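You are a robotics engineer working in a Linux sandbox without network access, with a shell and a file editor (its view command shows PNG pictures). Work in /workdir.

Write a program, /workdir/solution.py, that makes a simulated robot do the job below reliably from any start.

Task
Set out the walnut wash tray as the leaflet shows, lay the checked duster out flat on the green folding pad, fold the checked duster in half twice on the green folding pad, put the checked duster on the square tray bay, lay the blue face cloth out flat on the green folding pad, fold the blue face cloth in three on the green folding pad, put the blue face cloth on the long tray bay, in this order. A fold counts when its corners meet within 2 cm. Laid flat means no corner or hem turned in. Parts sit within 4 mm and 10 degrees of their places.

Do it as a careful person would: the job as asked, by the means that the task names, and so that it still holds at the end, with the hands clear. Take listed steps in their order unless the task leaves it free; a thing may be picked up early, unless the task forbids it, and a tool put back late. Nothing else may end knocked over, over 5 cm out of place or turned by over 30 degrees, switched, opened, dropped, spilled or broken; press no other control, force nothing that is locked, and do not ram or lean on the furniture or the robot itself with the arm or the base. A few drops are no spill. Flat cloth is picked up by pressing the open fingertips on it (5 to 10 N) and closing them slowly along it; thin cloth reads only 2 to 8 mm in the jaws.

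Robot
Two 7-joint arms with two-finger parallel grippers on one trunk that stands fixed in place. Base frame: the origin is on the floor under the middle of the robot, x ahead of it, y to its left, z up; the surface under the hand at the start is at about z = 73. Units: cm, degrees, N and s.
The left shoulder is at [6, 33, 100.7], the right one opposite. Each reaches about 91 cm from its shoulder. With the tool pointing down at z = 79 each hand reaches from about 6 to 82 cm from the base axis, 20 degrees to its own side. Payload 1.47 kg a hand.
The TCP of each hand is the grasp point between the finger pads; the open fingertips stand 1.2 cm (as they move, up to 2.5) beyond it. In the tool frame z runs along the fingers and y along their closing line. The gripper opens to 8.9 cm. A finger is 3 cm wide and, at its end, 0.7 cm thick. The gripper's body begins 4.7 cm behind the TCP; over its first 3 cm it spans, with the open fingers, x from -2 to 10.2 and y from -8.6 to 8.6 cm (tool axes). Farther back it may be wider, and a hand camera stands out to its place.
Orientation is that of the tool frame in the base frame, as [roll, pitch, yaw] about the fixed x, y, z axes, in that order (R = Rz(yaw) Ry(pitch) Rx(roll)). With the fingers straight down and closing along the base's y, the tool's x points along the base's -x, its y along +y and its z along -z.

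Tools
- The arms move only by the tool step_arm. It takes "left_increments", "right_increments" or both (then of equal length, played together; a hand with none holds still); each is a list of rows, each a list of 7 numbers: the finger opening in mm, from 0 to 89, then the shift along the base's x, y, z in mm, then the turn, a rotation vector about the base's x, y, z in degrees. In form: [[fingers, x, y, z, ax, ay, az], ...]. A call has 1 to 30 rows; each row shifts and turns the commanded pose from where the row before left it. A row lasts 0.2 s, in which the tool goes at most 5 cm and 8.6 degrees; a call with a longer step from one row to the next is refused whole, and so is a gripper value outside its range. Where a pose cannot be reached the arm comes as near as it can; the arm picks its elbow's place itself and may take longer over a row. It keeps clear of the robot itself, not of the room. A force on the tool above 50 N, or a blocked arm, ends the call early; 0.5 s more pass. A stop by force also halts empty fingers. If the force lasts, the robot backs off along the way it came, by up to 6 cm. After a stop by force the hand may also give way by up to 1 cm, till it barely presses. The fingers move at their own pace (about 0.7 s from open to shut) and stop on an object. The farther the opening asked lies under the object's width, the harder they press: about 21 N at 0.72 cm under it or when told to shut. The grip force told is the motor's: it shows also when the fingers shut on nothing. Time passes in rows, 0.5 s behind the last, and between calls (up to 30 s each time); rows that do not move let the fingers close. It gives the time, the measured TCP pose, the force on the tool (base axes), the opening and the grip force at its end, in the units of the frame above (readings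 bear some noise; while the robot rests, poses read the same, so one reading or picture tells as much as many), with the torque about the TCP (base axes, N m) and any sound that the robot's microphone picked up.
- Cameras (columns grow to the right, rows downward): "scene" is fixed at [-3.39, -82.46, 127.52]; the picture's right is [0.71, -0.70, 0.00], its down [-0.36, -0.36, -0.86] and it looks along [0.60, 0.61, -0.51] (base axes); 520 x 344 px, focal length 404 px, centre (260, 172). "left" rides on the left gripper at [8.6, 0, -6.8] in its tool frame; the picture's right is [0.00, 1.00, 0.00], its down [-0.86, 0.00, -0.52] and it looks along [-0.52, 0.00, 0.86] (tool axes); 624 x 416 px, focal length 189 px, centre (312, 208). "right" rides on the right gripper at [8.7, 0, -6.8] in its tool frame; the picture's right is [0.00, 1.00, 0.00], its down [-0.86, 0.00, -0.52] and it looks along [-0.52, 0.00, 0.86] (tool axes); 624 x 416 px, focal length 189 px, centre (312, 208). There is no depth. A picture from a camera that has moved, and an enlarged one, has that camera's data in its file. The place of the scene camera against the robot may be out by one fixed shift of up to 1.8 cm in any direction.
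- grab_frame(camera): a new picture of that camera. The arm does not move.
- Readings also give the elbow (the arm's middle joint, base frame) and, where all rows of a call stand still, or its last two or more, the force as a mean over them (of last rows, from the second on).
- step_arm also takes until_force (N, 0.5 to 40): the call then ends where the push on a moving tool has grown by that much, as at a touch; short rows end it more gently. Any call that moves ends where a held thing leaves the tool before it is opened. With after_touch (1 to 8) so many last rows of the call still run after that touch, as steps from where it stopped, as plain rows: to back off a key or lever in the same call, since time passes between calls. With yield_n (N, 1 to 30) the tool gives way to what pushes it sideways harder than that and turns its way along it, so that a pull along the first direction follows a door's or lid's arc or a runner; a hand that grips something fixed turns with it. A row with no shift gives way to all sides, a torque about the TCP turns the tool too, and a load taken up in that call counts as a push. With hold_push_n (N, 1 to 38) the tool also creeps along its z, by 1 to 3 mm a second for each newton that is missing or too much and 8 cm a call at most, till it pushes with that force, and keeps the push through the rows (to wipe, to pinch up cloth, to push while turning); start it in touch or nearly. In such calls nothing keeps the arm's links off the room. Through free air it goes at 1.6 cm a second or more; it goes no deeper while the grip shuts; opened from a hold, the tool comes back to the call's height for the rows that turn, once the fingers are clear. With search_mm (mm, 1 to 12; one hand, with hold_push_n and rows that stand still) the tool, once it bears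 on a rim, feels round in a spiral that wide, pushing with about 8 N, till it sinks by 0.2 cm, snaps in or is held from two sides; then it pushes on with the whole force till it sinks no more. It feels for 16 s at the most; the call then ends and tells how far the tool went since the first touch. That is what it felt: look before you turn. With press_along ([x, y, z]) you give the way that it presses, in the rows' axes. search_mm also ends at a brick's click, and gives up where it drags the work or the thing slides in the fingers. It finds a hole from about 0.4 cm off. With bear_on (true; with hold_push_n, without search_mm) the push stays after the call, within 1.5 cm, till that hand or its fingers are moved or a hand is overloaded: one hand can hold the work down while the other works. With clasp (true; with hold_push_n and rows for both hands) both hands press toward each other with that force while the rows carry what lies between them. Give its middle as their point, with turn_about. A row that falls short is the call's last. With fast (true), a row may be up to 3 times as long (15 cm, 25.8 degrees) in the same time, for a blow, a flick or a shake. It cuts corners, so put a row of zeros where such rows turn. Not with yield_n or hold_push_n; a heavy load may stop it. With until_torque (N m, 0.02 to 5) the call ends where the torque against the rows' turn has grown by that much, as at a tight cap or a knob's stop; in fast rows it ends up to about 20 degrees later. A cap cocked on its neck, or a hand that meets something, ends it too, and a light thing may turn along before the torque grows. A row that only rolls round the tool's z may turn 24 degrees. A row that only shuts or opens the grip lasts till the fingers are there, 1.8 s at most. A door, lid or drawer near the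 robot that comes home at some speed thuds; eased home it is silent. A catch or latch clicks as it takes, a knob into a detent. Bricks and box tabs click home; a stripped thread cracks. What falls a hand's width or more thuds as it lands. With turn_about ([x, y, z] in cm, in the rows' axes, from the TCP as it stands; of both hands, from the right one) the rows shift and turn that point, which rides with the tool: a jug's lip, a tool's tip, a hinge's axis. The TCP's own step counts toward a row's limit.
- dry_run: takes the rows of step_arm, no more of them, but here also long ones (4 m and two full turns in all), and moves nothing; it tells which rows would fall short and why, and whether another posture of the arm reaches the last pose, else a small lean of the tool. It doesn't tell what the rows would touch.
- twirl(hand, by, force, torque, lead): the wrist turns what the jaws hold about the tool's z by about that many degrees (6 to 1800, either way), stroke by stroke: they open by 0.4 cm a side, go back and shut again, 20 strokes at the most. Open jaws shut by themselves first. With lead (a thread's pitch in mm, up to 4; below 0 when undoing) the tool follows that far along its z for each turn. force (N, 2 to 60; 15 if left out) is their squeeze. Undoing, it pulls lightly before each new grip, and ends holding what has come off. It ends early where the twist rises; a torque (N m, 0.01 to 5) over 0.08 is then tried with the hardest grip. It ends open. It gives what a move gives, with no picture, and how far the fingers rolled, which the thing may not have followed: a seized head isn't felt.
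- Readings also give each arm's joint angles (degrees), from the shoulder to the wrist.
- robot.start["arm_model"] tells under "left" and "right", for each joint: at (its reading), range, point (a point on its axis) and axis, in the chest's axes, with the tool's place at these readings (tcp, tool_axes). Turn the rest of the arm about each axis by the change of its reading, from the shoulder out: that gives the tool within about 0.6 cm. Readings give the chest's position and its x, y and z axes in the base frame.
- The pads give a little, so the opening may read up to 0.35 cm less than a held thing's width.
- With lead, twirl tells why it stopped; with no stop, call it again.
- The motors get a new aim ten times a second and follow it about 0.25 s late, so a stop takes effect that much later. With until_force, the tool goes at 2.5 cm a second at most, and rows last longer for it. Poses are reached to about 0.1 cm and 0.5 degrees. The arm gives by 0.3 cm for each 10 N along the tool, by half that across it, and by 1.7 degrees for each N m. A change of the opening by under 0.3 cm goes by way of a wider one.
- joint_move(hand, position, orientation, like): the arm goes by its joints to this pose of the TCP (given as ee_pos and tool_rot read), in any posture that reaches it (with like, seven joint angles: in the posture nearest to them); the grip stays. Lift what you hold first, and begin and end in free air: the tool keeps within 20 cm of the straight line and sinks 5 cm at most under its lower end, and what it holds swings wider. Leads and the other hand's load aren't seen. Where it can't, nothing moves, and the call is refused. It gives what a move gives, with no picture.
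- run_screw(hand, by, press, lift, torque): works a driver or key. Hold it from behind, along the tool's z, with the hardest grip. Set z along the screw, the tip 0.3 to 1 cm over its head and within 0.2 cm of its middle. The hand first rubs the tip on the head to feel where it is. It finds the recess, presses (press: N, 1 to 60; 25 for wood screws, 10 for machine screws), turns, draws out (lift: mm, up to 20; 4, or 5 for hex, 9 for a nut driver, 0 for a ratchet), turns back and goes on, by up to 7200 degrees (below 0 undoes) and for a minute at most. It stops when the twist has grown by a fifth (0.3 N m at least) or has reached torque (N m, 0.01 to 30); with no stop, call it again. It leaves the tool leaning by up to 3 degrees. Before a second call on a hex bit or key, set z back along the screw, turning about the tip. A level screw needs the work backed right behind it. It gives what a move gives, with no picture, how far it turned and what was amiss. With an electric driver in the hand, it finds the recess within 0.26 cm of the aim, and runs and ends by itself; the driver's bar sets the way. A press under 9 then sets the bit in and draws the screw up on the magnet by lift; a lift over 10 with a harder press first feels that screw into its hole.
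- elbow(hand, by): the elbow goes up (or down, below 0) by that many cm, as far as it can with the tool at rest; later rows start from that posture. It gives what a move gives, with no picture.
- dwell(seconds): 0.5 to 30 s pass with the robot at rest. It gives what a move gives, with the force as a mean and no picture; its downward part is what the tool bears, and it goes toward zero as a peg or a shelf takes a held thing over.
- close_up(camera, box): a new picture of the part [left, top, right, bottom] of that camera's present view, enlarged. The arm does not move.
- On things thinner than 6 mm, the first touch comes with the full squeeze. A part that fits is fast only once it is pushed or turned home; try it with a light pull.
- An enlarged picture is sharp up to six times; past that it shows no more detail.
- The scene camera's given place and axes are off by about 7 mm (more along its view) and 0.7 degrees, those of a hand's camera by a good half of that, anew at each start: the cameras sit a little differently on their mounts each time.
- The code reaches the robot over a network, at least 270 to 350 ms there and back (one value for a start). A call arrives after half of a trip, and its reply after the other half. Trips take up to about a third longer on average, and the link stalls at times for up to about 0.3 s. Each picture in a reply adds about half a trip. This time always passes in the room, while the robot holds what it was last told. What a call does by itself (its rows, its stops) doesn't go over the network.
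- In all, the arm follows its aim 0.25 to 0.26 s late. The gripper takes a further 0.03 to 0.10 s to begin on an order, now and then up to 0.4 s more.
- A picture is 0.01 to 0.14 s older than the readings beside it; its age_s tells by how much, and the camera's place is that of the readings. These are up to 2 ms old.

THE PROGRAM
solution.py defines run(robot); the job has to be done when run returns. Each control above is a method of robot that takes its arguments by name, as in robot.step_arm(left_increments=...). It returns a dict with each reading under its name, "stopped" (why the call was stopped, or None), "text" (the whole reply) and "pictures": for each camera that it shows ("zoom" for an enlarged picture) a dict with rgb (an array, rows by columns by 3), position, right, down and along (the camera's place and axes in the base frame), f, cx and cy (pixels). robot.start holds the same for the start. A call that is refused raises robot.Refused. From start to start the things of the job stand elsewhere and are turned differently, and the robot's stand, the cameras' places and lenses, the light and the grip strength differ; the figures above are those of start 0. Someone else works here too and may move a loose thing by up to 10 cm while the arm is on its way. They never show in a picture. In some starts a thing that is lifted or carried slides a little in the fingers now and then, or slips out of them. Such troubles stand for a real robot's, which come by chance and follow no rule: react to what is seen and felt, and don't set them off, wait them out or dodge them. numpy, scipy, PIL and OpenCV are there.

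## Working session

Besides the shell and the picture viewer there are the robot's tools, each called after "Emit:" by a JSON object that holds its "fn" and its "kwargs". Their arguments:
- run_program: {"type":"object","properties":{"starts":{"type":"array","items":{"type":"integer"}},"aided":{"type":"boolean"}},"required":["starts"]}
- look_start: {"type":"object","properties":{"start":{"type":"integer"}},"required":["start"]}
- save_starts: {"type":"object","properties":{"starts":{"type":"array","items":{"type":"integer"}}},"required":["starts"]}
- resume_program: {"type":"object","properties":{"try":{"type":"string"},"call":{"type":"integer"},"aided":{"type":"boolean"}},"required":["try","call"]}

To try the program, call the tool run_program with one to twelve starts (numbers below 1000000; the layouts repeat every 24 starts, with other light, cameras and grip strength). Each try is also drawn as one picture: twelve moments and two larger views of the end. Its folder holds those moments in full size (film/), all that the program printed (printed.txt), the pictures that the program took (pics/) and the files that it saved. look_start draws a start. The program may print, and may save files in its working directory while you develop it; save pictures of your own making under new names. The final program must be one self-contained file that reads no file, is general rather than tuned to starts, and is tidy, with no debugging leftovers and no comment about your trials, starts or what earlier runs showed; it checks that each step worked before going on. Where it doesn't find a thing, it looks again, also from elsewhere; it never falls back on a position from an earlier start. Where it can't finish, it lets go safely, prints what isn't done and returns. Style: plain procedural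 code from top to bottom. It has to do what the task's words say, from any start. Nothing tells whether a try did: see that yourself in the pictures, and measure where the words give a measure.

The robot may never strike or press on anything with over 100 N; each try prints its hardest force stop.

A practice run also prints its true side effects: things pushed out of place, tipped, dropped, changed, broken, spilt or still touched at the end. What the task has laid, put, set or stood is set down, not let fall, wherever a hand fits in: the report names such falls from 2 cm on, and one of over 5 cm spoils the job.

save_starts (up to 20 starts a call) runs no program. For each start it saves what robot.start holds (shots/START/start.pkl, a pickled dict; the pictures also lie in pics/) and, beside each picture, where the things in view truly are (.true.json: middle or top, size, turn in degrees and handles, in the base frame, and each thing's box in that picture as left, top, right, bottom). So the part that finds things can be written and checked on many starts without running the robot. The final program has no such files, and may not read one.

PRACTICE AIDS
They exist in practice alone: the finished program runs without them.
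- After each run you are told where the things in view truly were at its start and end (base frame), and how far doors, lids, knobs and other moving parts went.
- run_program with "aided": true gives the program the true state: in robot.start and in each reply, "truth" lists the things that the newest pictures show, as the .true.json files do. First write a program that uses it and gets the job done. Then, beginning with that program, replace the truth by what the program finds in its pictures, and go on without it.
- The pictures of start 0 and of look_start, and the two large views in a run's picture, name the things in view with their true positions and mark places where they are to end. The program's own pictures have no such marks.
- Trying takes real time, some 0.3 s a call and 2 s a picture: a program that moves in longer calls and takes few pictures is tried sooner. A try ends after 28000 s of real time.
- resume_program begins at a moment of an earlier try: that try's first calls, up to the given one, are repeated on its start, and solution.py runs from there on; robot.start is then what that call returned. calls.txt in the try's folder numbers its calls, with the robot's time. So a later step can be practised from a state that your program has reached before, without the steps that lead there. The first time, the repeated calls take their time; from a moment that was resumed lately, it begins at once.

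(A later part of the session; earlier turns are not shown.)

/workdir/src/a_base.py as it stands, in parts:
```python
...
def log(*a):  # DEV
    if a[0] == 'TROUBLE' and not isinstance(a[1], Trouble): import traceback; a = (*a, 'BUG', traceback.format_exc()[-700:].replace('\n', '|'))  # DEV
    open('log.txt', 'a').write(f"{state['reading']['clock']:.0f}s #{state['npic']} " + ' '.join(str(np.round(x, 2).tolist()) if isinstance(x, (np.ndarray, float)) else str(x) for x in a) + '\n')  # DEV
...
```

View /workdir/dev/m.png

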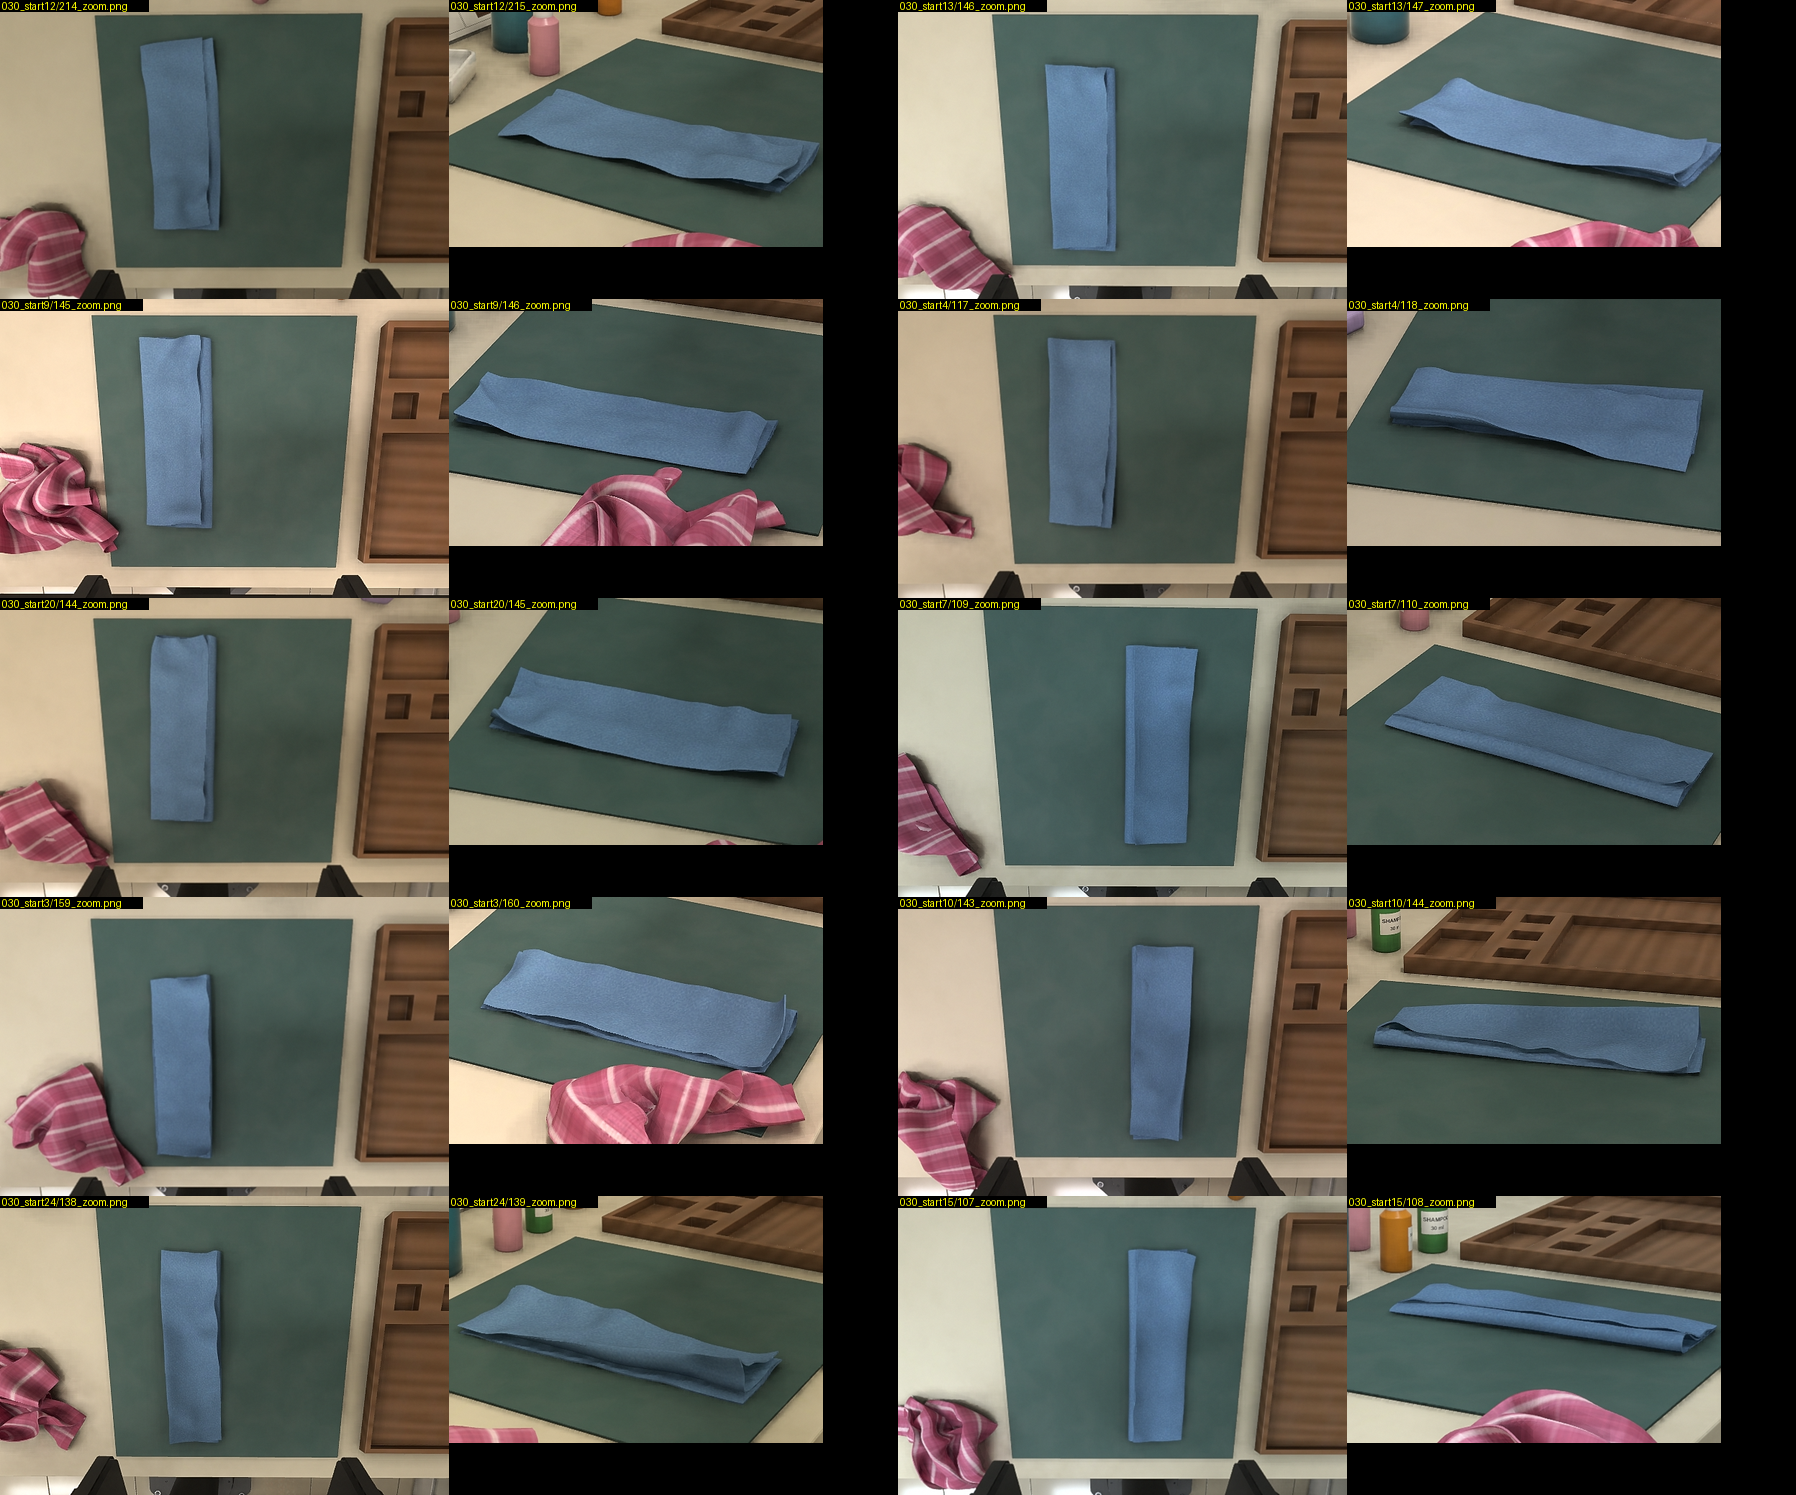

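```bash
cd /workdir && cat > dev/zo.py <<'E'
import re,glob,sys,numpy as np
rows=[]
for f in sorted(glob.glob(sys.argv[1])):
    L=open(f+'/log.txt').read().split('\n')
    for i,l in enumerate(L):
        if 'far hem' not in l: continue
        lk=[x for x in L[:i] if 'LOOK' in x][-1]; nx=[x for x in L[i:] if 'LOOK' in x]
        if not nx: continue
        pl=[x for x in L[:i] if '[pinched]' in x][-1]; w=[float(v) for v in re.findall(r' w([\d.]+)',pl)]
        g=lambda x:(eval(re.search(r'sides (\[.*?\])',x).group(1)),eval(re.search(r'mid (\[.*?\])',x).group(1)),int(re.search(r'area (\d+)',x).group(1)))
        (s0,m0,a0),(s1,m1,a1)=g(lk),g(nx[0]); s1=sorted(s1); W=a1/np.mean(s1[2:])+0.05; fh=np.mean(eval(l.split('hem')[1]))
        d=sorted([(s0[0]+s0[2])/2,(s0[1]+s0[3])/2]); Lx=d[1] if fh>13.55 else d[0]
        sg=np.sign(m1[1]-m0[1]); hem=m0[1]*sg+Lx/2
        rows.append((W,m1[1]*sg+W/2-hem,hem-(m1[1]*sg-W/2),fh,Lx,sg,np.mean(w),f[5:]))
rows.sort()
for r in rows: print('W %.1f over %+.1f c %.1f fh %.1f L %.1f sg %+d w %.2f %s'%r)
A=np.array([r[:7] for r in rows]); print(np.corrcoef(A.T)[:2].round(2)); print(A.mean(0).round(2),A.std(0).round(2))
E
python3 dev/zo.py 'runs/0[23][890]_start*' | grep -v 020_
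```

```text
W 7.8 over -3.2 c 11.0 fh 13.4 L 24.2 sg -1 w 0.24 028_start491
W 7.8 over -3.8 c 11.6 fh 13.0 L 24.6 sg +1 w 0.23 028_start501
W 7.8 over -3.6 c 11.4 fh 12.9 L 24.4 sg -1 w 0.28 028_start499
W 7.9 over -3.3 c 11.1 fh 13.2 L 24.2 sg +1 w 0.25 029_start24
W 7.9 over -3.6 c 11.4 fh 13.1 L 24.6 sg +1 w 0.28 030_start24
W 7.9 over -3.7 c 11.6 fh 13.1 L 24.7 sg -1 w 0.30 030_start10
W 7.9 over -3.5 c 11.5 fh 13.1 L 24.6 sg +1 w 0.27 028_start503
W 7.9 over -3.2 c 11.1 fh 13.2 L 24.5 sg +1 w 0.25 028_start492
W 8.0 over -3.4 c 11.4 fh 13.3 L 24.6 sg +1 w 0.28 028_start494
W 8.0 over -2.9 c 10.8 fh 13.6 L 24.5 sg +1 w 0.52 029_start9
W 8.0 over -3.7 c 11.7 fh 13.2 L 24.6 sg +1 w 0.32 028_start497
W 8.1 over -3.3 c 11.4 fh 13.1 L 24.5 sg -1 w 0.27 029_start10
W 8.1 over -3.8 c 11.9 fh 13.7 L 25.7 sg +1 w 0.29 029_start20
W 8.2 over -3.4 c 11.6 fh 13.8 L 25.6 sg +1 w 0.23 028_start480
W 8.2 over -2.6 c 10.8 fh 13.4 L 24.4 sg +1 w 0.27 029_start6
W 8.2 over -3.3 c 11.5 fh 13.8 L 25.6 sg +1 w 0.26 028_start500
W 8.2 over -3.3 c 11.6 fh 14.2 L 25.7 sg +1 w 0.29 030_start3
W 8.2 over -3.0 c 11.2 fh 13.2 L 24.5 sg -1 w 0.29 030_start15
W 8.2 over -2.9 c 11.1 fh 13.1 L 24.2 sg +1 w 0.28 030_start6
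W 8.3 over -2.9 c 11.2 fh 13.9 L 25.2 sg +1 w 0.29 028_start493
W 8.3 over -2.9 c 11.2 fh 14.1 L 25.6 sg +1 w 0.24 028_start500
W 8.4 over -2.9 c 11.3 fh 13.1 L 24.6 sg +1 w 0.26 029_start12
W 8.4 over -2.7 c 11.1 fh 13.3 L 24.6 sg +1 w 0.32 028_start489
W 8.4 over -3.4 c 11.7 fh 14.0 L 25.5 sg +1 w 0.25 029_start13
W 8.4 over -3.4 c 11.8 fh 14.2 L 25.9 sg +1 w 0.24 029_start3
W 8.4 over -3.5 c 11.9 fh 13.8 L 25.8 sg +1 w 0.26 028_start500
W 8.4 over -2.8 c 11.2 fh 14.2 L 25.6 sg +1 w 0.28 028_start480
W 8.5 over -3.2 c 11.6 fh 13.7 L 25.6 sg +1 w 0.23 028_start480
W 8.5 over -2.8 c 11.3 fh 13.9 L 25.4 sg +1 w 0.24 029_start48
W 8.6 over -3.1 c 11.7 fh 13.9 L 25.6 sg +1 w 0.32 028_start497
W 8.6 over -2.6 c 11.2 fh 13.9 L 25.4 sg +1 w 0.29 029_start17
W 8.7 over -2.8 c 11.5 fh 13.9 L 25.7 sg +1 w 0.26 028_start497
W 8.8 over -2.5 c 11.3 fh 13.2 L 24.6 sg -1 w 0.23 030_start7
W 8.8 over -2.8 c 11.6 fh 13.8 L 25.6 sg -1 w 0.28 028_start491
W 8.8 over -2.7 c 11.5 fh 13.8 L 25.8 sg +1 w 0.26 030_start17
W 8.9 over -2.6 c 11.5 fh 14.1 L 25.8 sg -1 w 0.26 029_start7
W 8.9 over -2.1 c 10.9 fh 14.1 L 25.4 sg +1 w 0.26 028_start493
W 8.9 over -2.4 c 11.3 fh 14.1 L 25.6 sg -1 w 0.25 028_start488
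W 9.0 over -2.6 c 11.6 fh 13.8 L 25.6 sg +1 w 0.24 030_start20
W 9.0 over -1.8 c 10.8 fh 14.5 L 25.5 sg +1 w 0.24 028_start493
W 9.2 over -2.3 c 11.5 fh 14.0 L 25.5 sg +1 w 0.27 029_start4
W 9.2 over -2.1 c 11.4 fh 14.2 L 25.7 sg +1 w 0.26 030_start4
W 9.2 over -2.4 c 11.6 fh 14.0 L 25.8 sg +1 w 0.29 030_start13
W 9.3 over -2.3 c 11.6 fh 14.1 L 25.6 sg +1 w 0.25 028_start494
W 9.3 over -1.8 c 11.1 fh 14.0 L 25.2 sg +1 w 0.35 028_start501
W 9.3 over -2.1 c 11.4 fh 14.1 L 25.8 sg +1 w 0.26 030_start9
W 9.5 over -1.8 c 11.3 fh 14.0 L 25.5 sg +1 w 0.29 030_start12
[[ 1.    0.71  0.39  0.54  0.52  0.11  0.04]
 [ 0.71  1.   -0.38  0.59  0.36  0.06 -0.08]]
[ 8.53 -2.91 11.44 13.65 25.14  0.58  0.28] [0.52 0.52 0.4  0.43 0.56 0.82 0.06]
```

```bash
cd /workdir && ls && wc -l src/*.py && cat dev/build.sh && cat src/a_base.py
```

```text
dev
pics
runs
shots
solution.py
src
src_v14
src_v15
src_v16
src_v17
src_v18
src_v19
src_v20
src_v21
src_v22
src_v23
src_v24
src_v25
start0
   470 src/a_base.py
   562 src/b_tray.py
   782 src/c_cloth.py
    87 src/d_job.py
   116 src/x_exp1.py
    16 src/x_exp10.py
    53 src/x_exp11.py
    50 src/x_exp12.py
    26 src/x_exp13.py
    31 src/x_exp14.py
    39 src/x_exp2.py
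    39 src/x_exp3.py
    48 src/x_exp4.py
    44 src/x_exp5.py
    54 src/x_exp6.py
    48 src/x_exp7.py
    56 src/x_exp8.py
    44 src/x_exp9.py
     8 src/x_grip.py
    23 src/x_head.py
     3 src/x_lay.py
    25 src/x_noise.py
    11 src/x_tray.py
    18 src/y_dev.py
  2653 total
cd /workdir; cat src/a_base.py src/b_tray.py src/c_cloth.py src/d_job.py src/y_dev.py > solution.py; python3 dev/undef.py
import itertools
import math
import re
from collections import Counter, namedtuple
import time, pickle  # DEV

import cv2
import numpy as np
from scipy.ndimage import gaussian_filter1d, map_coordinates
from scipy.optimize import least_squares
from scipy.spatial.transform import Rotation

# Lengths are in cm, angles in degrees, jaw openings in mm.
HANDS = ('left', 'right')
SIDE = {'left': 1, 'right': -1}
OTHER = {'left': 'right', 'right': 'left'}
OUTWARD = {'left': 270, 'right': 90}        # yaw at which a hand's camera is on its outer side
FINGERS_DOWN = np.diag([-1.0, 1.0, -1.0])
CAMERA_PLACE = np.array([8.6, 0.0, -6.8])   # in the tool frame
TIP = 2.5                                   # the fingertips stand this far beyond the TCP
SHORTEST, LONGEST = 19.0, 62.5              # the arm's stretch from shoulder to wrist
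TABLE_Z = 73.0
PAD_Z = 73.3
PAD_HALF = 17.0
PAD_COLOUR = np.array([72.0, 88.0, 80.0])   # every picture is balanced so that the pad has this colour
UP = np.array([0.0, 0.0, 1.0])
AHEAD, LEFT = np.eye(2)

state = {}


class Trouble(Exception):
    """A step did not work."""


MISHAPS = Trouble, ValueError, IndexError   # the last two come from pictures that make no sense


def log(*a):  # DEV
    if a[0] == 'TROUBLE' and not isinstance(a[1], Trouble): import traceback; a = (*a, 'BUG', traceback.format_exc()[-700:].replace('\n', '|'))  # DEV
    open('log.txt', 'a').write(f"{state['reading']['clock']:.0f}s #{state['npic']} " + ' '.join(str(np.round(x, 2).tolist()) if isinstance(x, (np.ndarray, float)) else str(x) for x in a) + '\n')  # DEV
def tell(tag):  # DEV
    r = state['reading']; log(f"[{tag}] rt={time.time()-state['t0']:.0f} L{r['left_ee_pos']} w{r['left_width']} R{r['right_ee_pos']} w{r['right_width']}")  # DEV
def truth(name):  # DEV
    t = state.get('truth', {}).get(name); return np.array([*t['centre'], t['yaw'], t['tilt']]) if t and 'centre' in t else np.zeros(5)  # DEV
# ---------------------------------------------------------------- geometry

def unit(v):
    return np.asarray(v, float) / max(np.linalg.norm(v), 1e-9)


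def norm(v):
    return float(np.linalg.norm(v))


def cross(a, b):
    return a[..., 0] * b[..., 1] - a[..., 1] * b[..., 0]


def left_of(v):
    return np.array([-v[1], v[0]])


def heading(v):
    return math.degrees(math.atan2(v[1], v[0]))


def direction(angle):
    return np.array([math.cos(math.radians(angle)), math.sin(math.radians(angle))])


def at(xy, z):
    return np.array([xy[0], xy[1], z], float)


def nearest_turn(angle, to, period):
    return to + (angle - to + period / 2) % period - period / 2


# ---------------------------------------------------------------- moving the arms
# An attitude is (yaw, lean x, lean y): the tool is turned by the yaw, which is counted on
# through the wrist's range, and its fingertips are then swung towards the lean's direction.

def tool_axes(attitude):
    lean = Rotation.from_rotvec([attitude[2], -attitude[1], 0], degrees=True)
    return (lean * Rotation.from_euler('z', attitude[0], degrees=True)).as_matrix() @ FINGERS_DOWN


def keep(reply):  # DEV
    state['replies'].append({k: v for k, v in reply.items() if k != 'pictures'})  # DEV
    state.setdefault('truth', {}).update({t['name']: t for t in reply.get('truth') or []})  # DEV
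    state['npic'] += len(reply.get('pictures') or {})  # DEV
def call(control, **arguments):
    """Calls one of the robot's controls and keeps its readings."""
    try:
        reply = getattr(state['robot'], control)(**arguments)
    except state['robot'].Refused as refusal:
        raise Trouble(str(refusal))
    if 'left_ee_pos' in reply:
        state['reading'] = reply
    keep(reply)  # DEV
    return reply


def place(hand):
    return np.array(state['reading'][hand + '_ee_pos'], float)


def axes(hand):
    return Rotation.from_euler('xyz', state['reading'][hand + '_tool_rot'], degrees=True).as_matrix()


def jaws(hand):
    return state['reading'][hand + '_width']


def bearing(hand, point):
    return heading(np.asarray(point)[:2] - state['shoulder'][hand][:2])


def attitude_of(hand):
    """The measured attitude, with the yaw that the wrist's last joint tells."""
    fingers = axes(hand)[:, 2]
    lean = unit(fingers[:2]) * math.degrees(math.acos(np.clip(-fingers[2], -1, 1)))
    turned = Rotation.from_rotvec([-lean[1], lean[0], 0], degrees=True).as_matrix() @ axes(hand) @ FINGERS_DOWN
    wrist = bearing(hand, place(hand)) + 180 + SIDE[hand] * state['reading'][hand + '_joint angles'][6]
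    return np.array([nearest_turn(heading(turned[:, 0]), wrist, 360), *lean])


def begin(robot):
    state.clear()
    state.update(robot=robot, reading=robot.start)
    state.update(t0=time.time(), replies=[], npic=0); keep(robot.start)  # DEV
    model, chest = robot.start['arm_model'], np.array(robot.start['chest position'])
    state['shoulder'] = {hand: chest + model[hand]['point'][0] for hand in HANDS}
    state['attitude'] = {hand: attitude_of(hand) for hand in HANDS}
    state['grip'] = {hand: 89 for hand in HANDS}
    state['aim'] = {hand: place(hand) for hand in HANDS}
    state['mount'] = {hand: np.zeros(7) for hand in HANDS}
    state['gain'] = {hand: np.ones(3) for hand in HANDS}


def stretch(hand, point, attitude):
    """How far the wrist is from the shoulder."""
    fingers = tool_axes(attitude)[:, 2]
    wrist = np.asarray(point) - 24.7 * fingers - state['shoulder'][hand]
    along = wrist @ fingers
    return math.hypot(along, norm(wrist - along * fingers) - 7.6)


def in_reach(hand, point, attitude):
    return SHORTEST < stretch(hand, point, attitude) < LONGEST


def in_range(hand, point, yaw):
    """Whether the wrist can be turned to the yaw there."""
    return abs(yaw - bearing(hand, point) - 180) < 165


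def leaned_to_reach(hand, point, attitude):
    """The attitude, leaned away from the shoulder or towards it as far as the point needs."""
    away = np.r_[0, direction(bearing(hand, point))] * (1 if stretch(hand, point, attitude) > 40 else -1)
    for lean in range(0, 80, 2):
        if in_reach(hand, point, attitude + lean * away):
            return attitude + lean * away
    return attitude


def goal(point=None, yaw=None, lean=None, grip=None):
    """Where a hand is to go; what is left out stays as it is."""
    return point, yaw, lean, grip


def waypoints(legs, hands):
    """One pose and opening for each row. A leg maps hands to goals, and may give
    'step' (cm a row), 'rows' (the least number) and 'ease' (the jaws move along with the rows)."""
    now = {h: np.r_[aim(h), state['attitude'][h], state['grip'][h]] for h in hands}
    points = []
    for leg in legs:
        ends, count = {}, leg.get('rows', 1)
        for h in hands:
            end = now[h].copy()
            for part, value in zip((slice(0, 3), 3, slice(4, 6), 6), leg.get(h, goal())):
                if value is not None:
                    end[part] = value
            end[3:6] = leaned_to_reach(h, end[:3], end[3:6])
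            turn = norm(end[3:6] - now[h][3:6])
            count = max(count, math.ceil(norm(end[:3] - now[h][:3]) / leg.get('step', 4.5)), math.ceil(turn / 8))
            ends[h] = end
        for i in range(1, count + 1):
            points.append({h: now[h] + (ends[h] - now[h]) * i / count for h in hands})
            if not leg.get('ease'):
                for h in hands:
                    points[-1][h][6] = ends[h][6]
        now = ends
    return points


def aim(hand):
    """The commanded place, which the measured one scatters about by a millimetre."""
    off = state['aim'][hand] - place(hand)
    return place(hand) + 0.7 * off * (abs(off) < 0.25)


def increments(points, hands):
    """The rows that lead through the waypoints, and the waypoint that each row belongs to."""
    now = {h: (aim(h), axes(h)) for h in hands}
    rows, owners = {h: [] for h in hands}, []
    for i, point in enumerate(points):
        steps = {}
        for h in hands:
            after = point[h][:3], tool_axes(point[h][3:6])
            turn = Rotation.from_matrix(after[1] @ now[h][1].T).as_rotvec(degrees=True)
            steps[h], now[h] = np.r_[10 * (after[0] - now[h][0]), turn], after
        parts = max(1, *(math.ceil(max(norm(s[:3]) / 49.5, norm(s[3:]) / 8.55)) for s in steps.values()))
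        for h in hands:
            rows[h] += [[float(np.clip(point[h][6], 0, 89)), *(steps[h] / parts).tolist()]] * parts
        owners += [i] * parts
    return {h + '_increments': rows[h][:30] for h in hands}, owners[:31]


def move(*legs, **options):
    """Runs the legs. Returns True if a touch that was asked for ended them."""
    hands = [h for h in HANDS if any(h in leg for leg in legs)]
    points = waypoints(legs, hands)
    while points:
        rows, owners = increments(points, hands)
        reply = call('step_arm', **rows, **options)
        early = re.search(r'row (\d+)', reply['text'])
        done = min(int(early.group(1)) if early else 30, len(owners))
        last = points[owners[done - 1]]
        for h in hands:
            state['aim'][h], state['attitude'][h], state['grip'][h] = last[h][:3], last[h][3:6], last[h][6]
        stopped = reply['stopped']
        if early and not stopped: log('early', reply['text'][early.start():][:90].split('\n')[0])  # DEV
        if stopped and ('as was asked' in stopped or 'it sank' in stopped):
            return True
        if stopped and ('held' in state or 'left the tool' not in stopped):
            for h in hands:
                state['attitude'][h] = attitude_of(h)
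            raise Trouble(stopped)
        points = points[owners[done - 1] + (not stopped):] if early or done == len(owners) else points[owners[done]:]
    if 'hold_push_n' not in options:
        for h in hands:
            off = Rotation.from_matrix(axes(h) @ tool_axes(last[h][3:6]).T).magnitude()
            if norm(place(h) - last[h][:3]) > 2 or math.degrees(off) > 8:
                state['attitude'][h] = attitude_of(h)
                log('short', h, last[h], place(h), state['attitude'][h], state['reading'][h + '_joint angles'])  # DEV
                raise Trouble('the %s hand did not get there' % h)
    return False


def tidy_posture(hand, slack=40):
    """Brings the elbow up over the line from shoulder to hand, if the arm can."""
    side, angle = SIDE[hand], bearing(hand, place(hand))
    joints = state['reading'][hand + '_joint angles']
    if abs(joints[2]) < slack and abs(joints[4]) < 90:
        return
    like = [-side * angle, 0, 0, 120, 0, 60, side * (state['attitude'][hand][0] - angle - 180)]
    try:
        call('joint_move', hand=hand, position=place(hand).tolist(), like=[float(a) for a in like],
             orientation=list(state['reading'][hand + '_tool_rot']))
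    except Trouble:
        return
    state['attitude'][hand] = attitude_of(hand)
    log('tidied', hand, joints, state['reading'][hand + '_joint angles'])  # DEV


def yaw_to_close_along(hand, point, closing, prefer):
    """The yaw, within the wrist's range, at which the jaws close along that direction."""
    middle = bearing(hand, point) + 180
    yaw = nearest_turn(heading(closing) + 90, prefer, 180)
    return yaw - 180 * np.sign(yaw - middle) if abs(yaw - middle) > 168 else yaw


def park(hand):
    """A goal that keeps the hand high up and to its own side of the pad."""
    pad = state['pad']
    return goal([min(pad[0] - 5, 40), pad[1] + 33 * SIDE[hand], 104], OUTWARD[hand], (0, 0), 89)


# ---------------------------------------------------------------- cameras

def project(pic, points):
    d = np.asarray(points, float) - pic['position']
    depth = d @ pic['along']
    return np.stack([pic['cx'] + pic['f'] * (d @ pic['right']) / depth,
                     pic['cy'] + pic['f'] * (d @ pic['down']) / depth], -1)


def rays(pic, pixels):
    pixels = np.asarray(pixels, float)
    return pic['along'] + ((pixels[..., :1] - pic['cx']) * pic['right']
                           + (pixels[..., 1:] - pic['cy']) * pic['down']) / pic['f']


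def on_plane(pic, pixels, z):
    d = rays(pic, pixels)
    return (pic['position'] + d * (z - pic['position'][2]) / d[..., 2:])[..., :2]


def triangulate(pics, pixels):
    a, b = np.zeros((3, 3)), np.zeros(3)
    for pic, pixel in zip(pics, pixels):
        d = unit(rays(pic, pixel))
        across = np.eye(3) - np.outer(d, d)
        a += across
        b += across @ pic['position']
    return np.linalg.solve(a, b)


def remounted(pic, mount):
    """The picture with its camera shifted, turned and refocused by the mount's seven errors."""
    frame = np.stack([pic['right'], pic['down'], pic['along']], 1)
    right, down, along = (frame @ Rotation.from_rotvec(mount[3:6], degrees=True).as_matrix()).T
    return dict(pic, position=pic['position'] + frame @ mount[:3], right=right, down=down, along=along,
                f=pic['f'] * (1 + mount[6] / 100))


def develop(hand, pic):
    pic = dict(pic, **{key: np.array(pic[key], float) for key in ('position', 'right', 'down', 'along')})
    pic['rgb'] = (np.asarray(pic['rgb']) * state['gain'][hand]).astype(np.float32)
    return remounted(pic, state['mount'][hand])


def picture(hand):
    return develop(hand, call('grab_frame', camera=hand)['pictures'][hand])


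def close_up(hand, point, half):
    """An enlarged picture that takes in so many cm above and below the point."""
    frame = axes(hand)
    view = dict(position=place(hand) + frame @ CAMERA_PLACE, right=frame[:, 1], down=frame @ [-0.856, 0, -0.517],
                along=frame @ [-0.517, 0, 0.856], f=189.3, cx=312, cy=208)
    rows = min(half * view['f'] / ((np.asarray(point) - view['position']) @ view['along']), 207)
    size = np.array([1.5 * rows, rows])
    middle = np.clip(project(view, point), size, [624, 416] - size)
    box = [int(v) for v in np.r_[middle - size, middle + size]]
    return develop(hand, call('close_up', camera=hand, box=box)['pictures']['zoom'])


def viewpoint(point, height, yaw, tip=20):
    """A goal with the camera straight over the point; tip swings the fingers towards the camera's side."""
    lean = -tip * direction(yaw)
    return goal(np.asarray(point) + height * UP - tool_axes([yaw, *lean]) @ CAMERA_PLACE, yaw, lean, 89)


def sample(pic, image, points):
    """The image's values where the points appear; not a number outside the picture."""
    pixels = project(pic, points) - 0.5
    return map_coordinates(image, [pixels[..., 1], pixels[..., 0]], order=1, cval=np.nan)


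def hues(pic, blur=0.8):
    """How much redder and how much bluer than green each pixel is (logarithms), and its green."""
    rgb = cv2.GaussianBlur(pic['rgb'], (0, 0), blur) + 2
    return np.log(rgb[..., 0] / rgb[..., 1]), np.log(rgb[..., 2] / rgb[..., 1]), rgb[..., 1]


def patches(mask, least):
    """The connected parts of the mask that have so many pixels, largest first."""
    count, labels, stats, _ = cv2.connectedComponentsWithStats(mask.astype(np.uint8))
    order = 1 + np.argsort(-stats[1:, cv2.CC_STAT_AREA])
    return [labels == i for i in order if stats[i, cv2.CC_STAT_AREA] >= least]


def border(mask):
    lines = cv2.findContours(mask.astype(np.uint8), cv2.RETR_EXTERNAL, cv2.CHAIN_APPROX_NONE)[0]
    return max(lines, key=len)[:, 0] + 0.5


def all_pixels(pic):
    rows, columns = pic['rgb'].shape[:2]
    return np.stack(np.meshgrid(np.arange(columns), np.arange(rows)), -1) + 0.5


# ---------------------------------------------------------------- the pad, and the cameras' mounts

def rough_pad(pic):
    """Middle and turn of the dark green square in the picture, or None."""
    red, blue, green = hues(pic, 1.5)
    bright = (green > np.percentile(green, 70)) & (pic['rgb'].max(2) < 250)
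    if not bright.any():
        return None
    red, blue, green = red - np.median(red[bright]), blue - np.median(blue[bright]), green / np.median(green[bright])
    for patch in patches((abs(red + 0.27) < 0.13) & (abs(blue - 0.05) < 0.1) & (green > 0.2) & (green < 0.7), 1500):
        middle, size, turn = cv2.minAreaRect(on_plane(pic, border(patch), PAD_Z).astype(np.float32))
        if max(abs(size[0] - 2 * PAD_HALF), abs(size[1] - 2 * PAD_HALF)) < 4:
            return np.array([*middle, nearest_turn(turn, 0, 90)])
    return None


def pad_edges(pad):
    """Points along the pad's four edges, and their outward normals."""
    normals = np.repeat([direction(pad[2] + 90 * k) for k in range(4)], 40, 0)
    along = np.tile(np.linspace(-16, 16, 40), 4)[:, None]
    return pad[:2] + PAD_HALF * normals + along * normals[:, ::-1] * [-1, 1], normals


def pad_edge_pixels(pic, pad, reach):
    """Where the pad gives way to the table near each edge point, and at which points this is seen."""
    points, normals = pad_edges(pad)
    lines = points[:, None] + normals[:, None] * np.arange(-reach, reach, 0.04)[:, None]
    lines = np.dstack([lines, np.full(lines.shape[:2], PAD_Z)])
    red, green = sample(pic, pic['rgb'][..., 0], lines), sample(pic, pic['rgb'][..., 1], lines)
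    inside, outside = red[:, :3].mean(1), red[:, -3:].mean(1)
    seen = np.nonzero((green[:, :3].mean(1) > 1.1 * inside) & (inside > 25) & (outside > 1.8 * inside)
                      & (green[:, -3:].mean(1) > 0.8 * outside))[0]
    half, red, pixels = (inside + outside)[seen] / 2, red[seen], project(pic, lines[seen])
    row, i = np.arange(len(seen)), np.argmax(red > half[:, None], 1).clip(1)
    part = ((half - red[row, i - 1]) / np.maximum(red[row, i] - red[row, i - 1], 1e-3)).clip(0, 1)
    return pixels[row, i - 1] + (pixels[row, i] - pixels[row, i - 1]) * part[:, None], seen


def fit_mount(pics, pad):
    """The mount errors and the pad's place that best explain the pad's edges in the pictures."""
    fit = np.r_[np.zeros(7), pad, PAD_Z]
    for reach in (1.8, 0.9, 0.7):
        found = [pad_edge_pixels(remounted(pic, fit[:7]), fit[7:10], reach) for pic in pics]

        def misfit(x):
            points, normals = pad_edges(x[7:10])
            gaps = [((on_plane(remounted(pic, x[:7]), pixels, x[10]) - points[seen]) * normals[seen]).sum(1)
                    for pic, (pixels, seen) in zip(pics, found)]
            return np.r_[np.concatenate(gaps) / 0.03, x[:6] / 0.5, x[6] / 2, (x[10] - PAD_Z) / 0.1]

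        result = least_squares(misfit, fit, loss='soft_l1')
        fit = result.x
    log('mount', fit, [len(s) for _, s in found], float(np.median(abs(result.fun)) * 0.03))  # DEV
    if min(len(seen) for _, seen in found) < 40 or np.median(abs(result.fun)) > 3:
        raise Trouble('the edges of the pad are not clear')
    return fit[:7], fit[7:10]


def find_pad(hand):
    """Looks down on the table from several places until the pad shows."""
    for x, y in ((42, 0), (42, 15), (42, -15), (32, 0), (52, 0)):
        move({hand: viewpoint([x, y, PAD_Z], 38, OUTWARD[hand], 15)})
        pad = rough_pad(picture(hand))
        if pad is not None:
            return pad
    raise Trouble('the green pad was not found')


def calibrate(hand):
    """Balances the hand camera's colours on the pad, and finds its mount errors from three views of it."""
    pad, side, pics = state['pad'], SIDE[hand], []
    for shift, height, yaw, tip in (((0, 3 * side), 36, OUTWARD[hand], 15), ((8, 0), 25, 180, -5),
                                    ((0, -3 * side), 32, 360 - OUTWARD[hand], 30)):
        move({hand: viewpoint(at(pad[:2] + shift, PAD_Z), height, yaw, tip)})
        pics.append(picture(hand))
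    grid = np.array([at(pad[:2] + [x, y], PAD_Z) for x in range(-10, 11, 2) for y in range(-10, 11, 2)])
    gain = PAD_COLOUR / [np.nanmedian(sample(pics[0], pics[0]['rgb'][..., k], grid)) for k in range(3)]
    pics = [dict(pic, rgb=(pic['rgb'] * gain).astype(np.float32)) for pic in pics]
    state['mount'][hand], state['pad'] = fit_mount(pics, pad)
    state['gain'][hand] = gain


def get_ready():
    """Finds the pad and calibrates both hand cameras on it."""
    move({h: goal([38, 38 * SIDE[h], 104], lean=(0, 0), grip=89) for h in HANDS})
    move({h: goal(yaw=OUTWARD[h]) for h in HANDS})
    for hand in HANDS:
        tidy_posture(hand)
    state['pad'] = find_pad('left')
    for hand in HANDS:
        calibrate(hand)
        move({hand: park(hand)})
```

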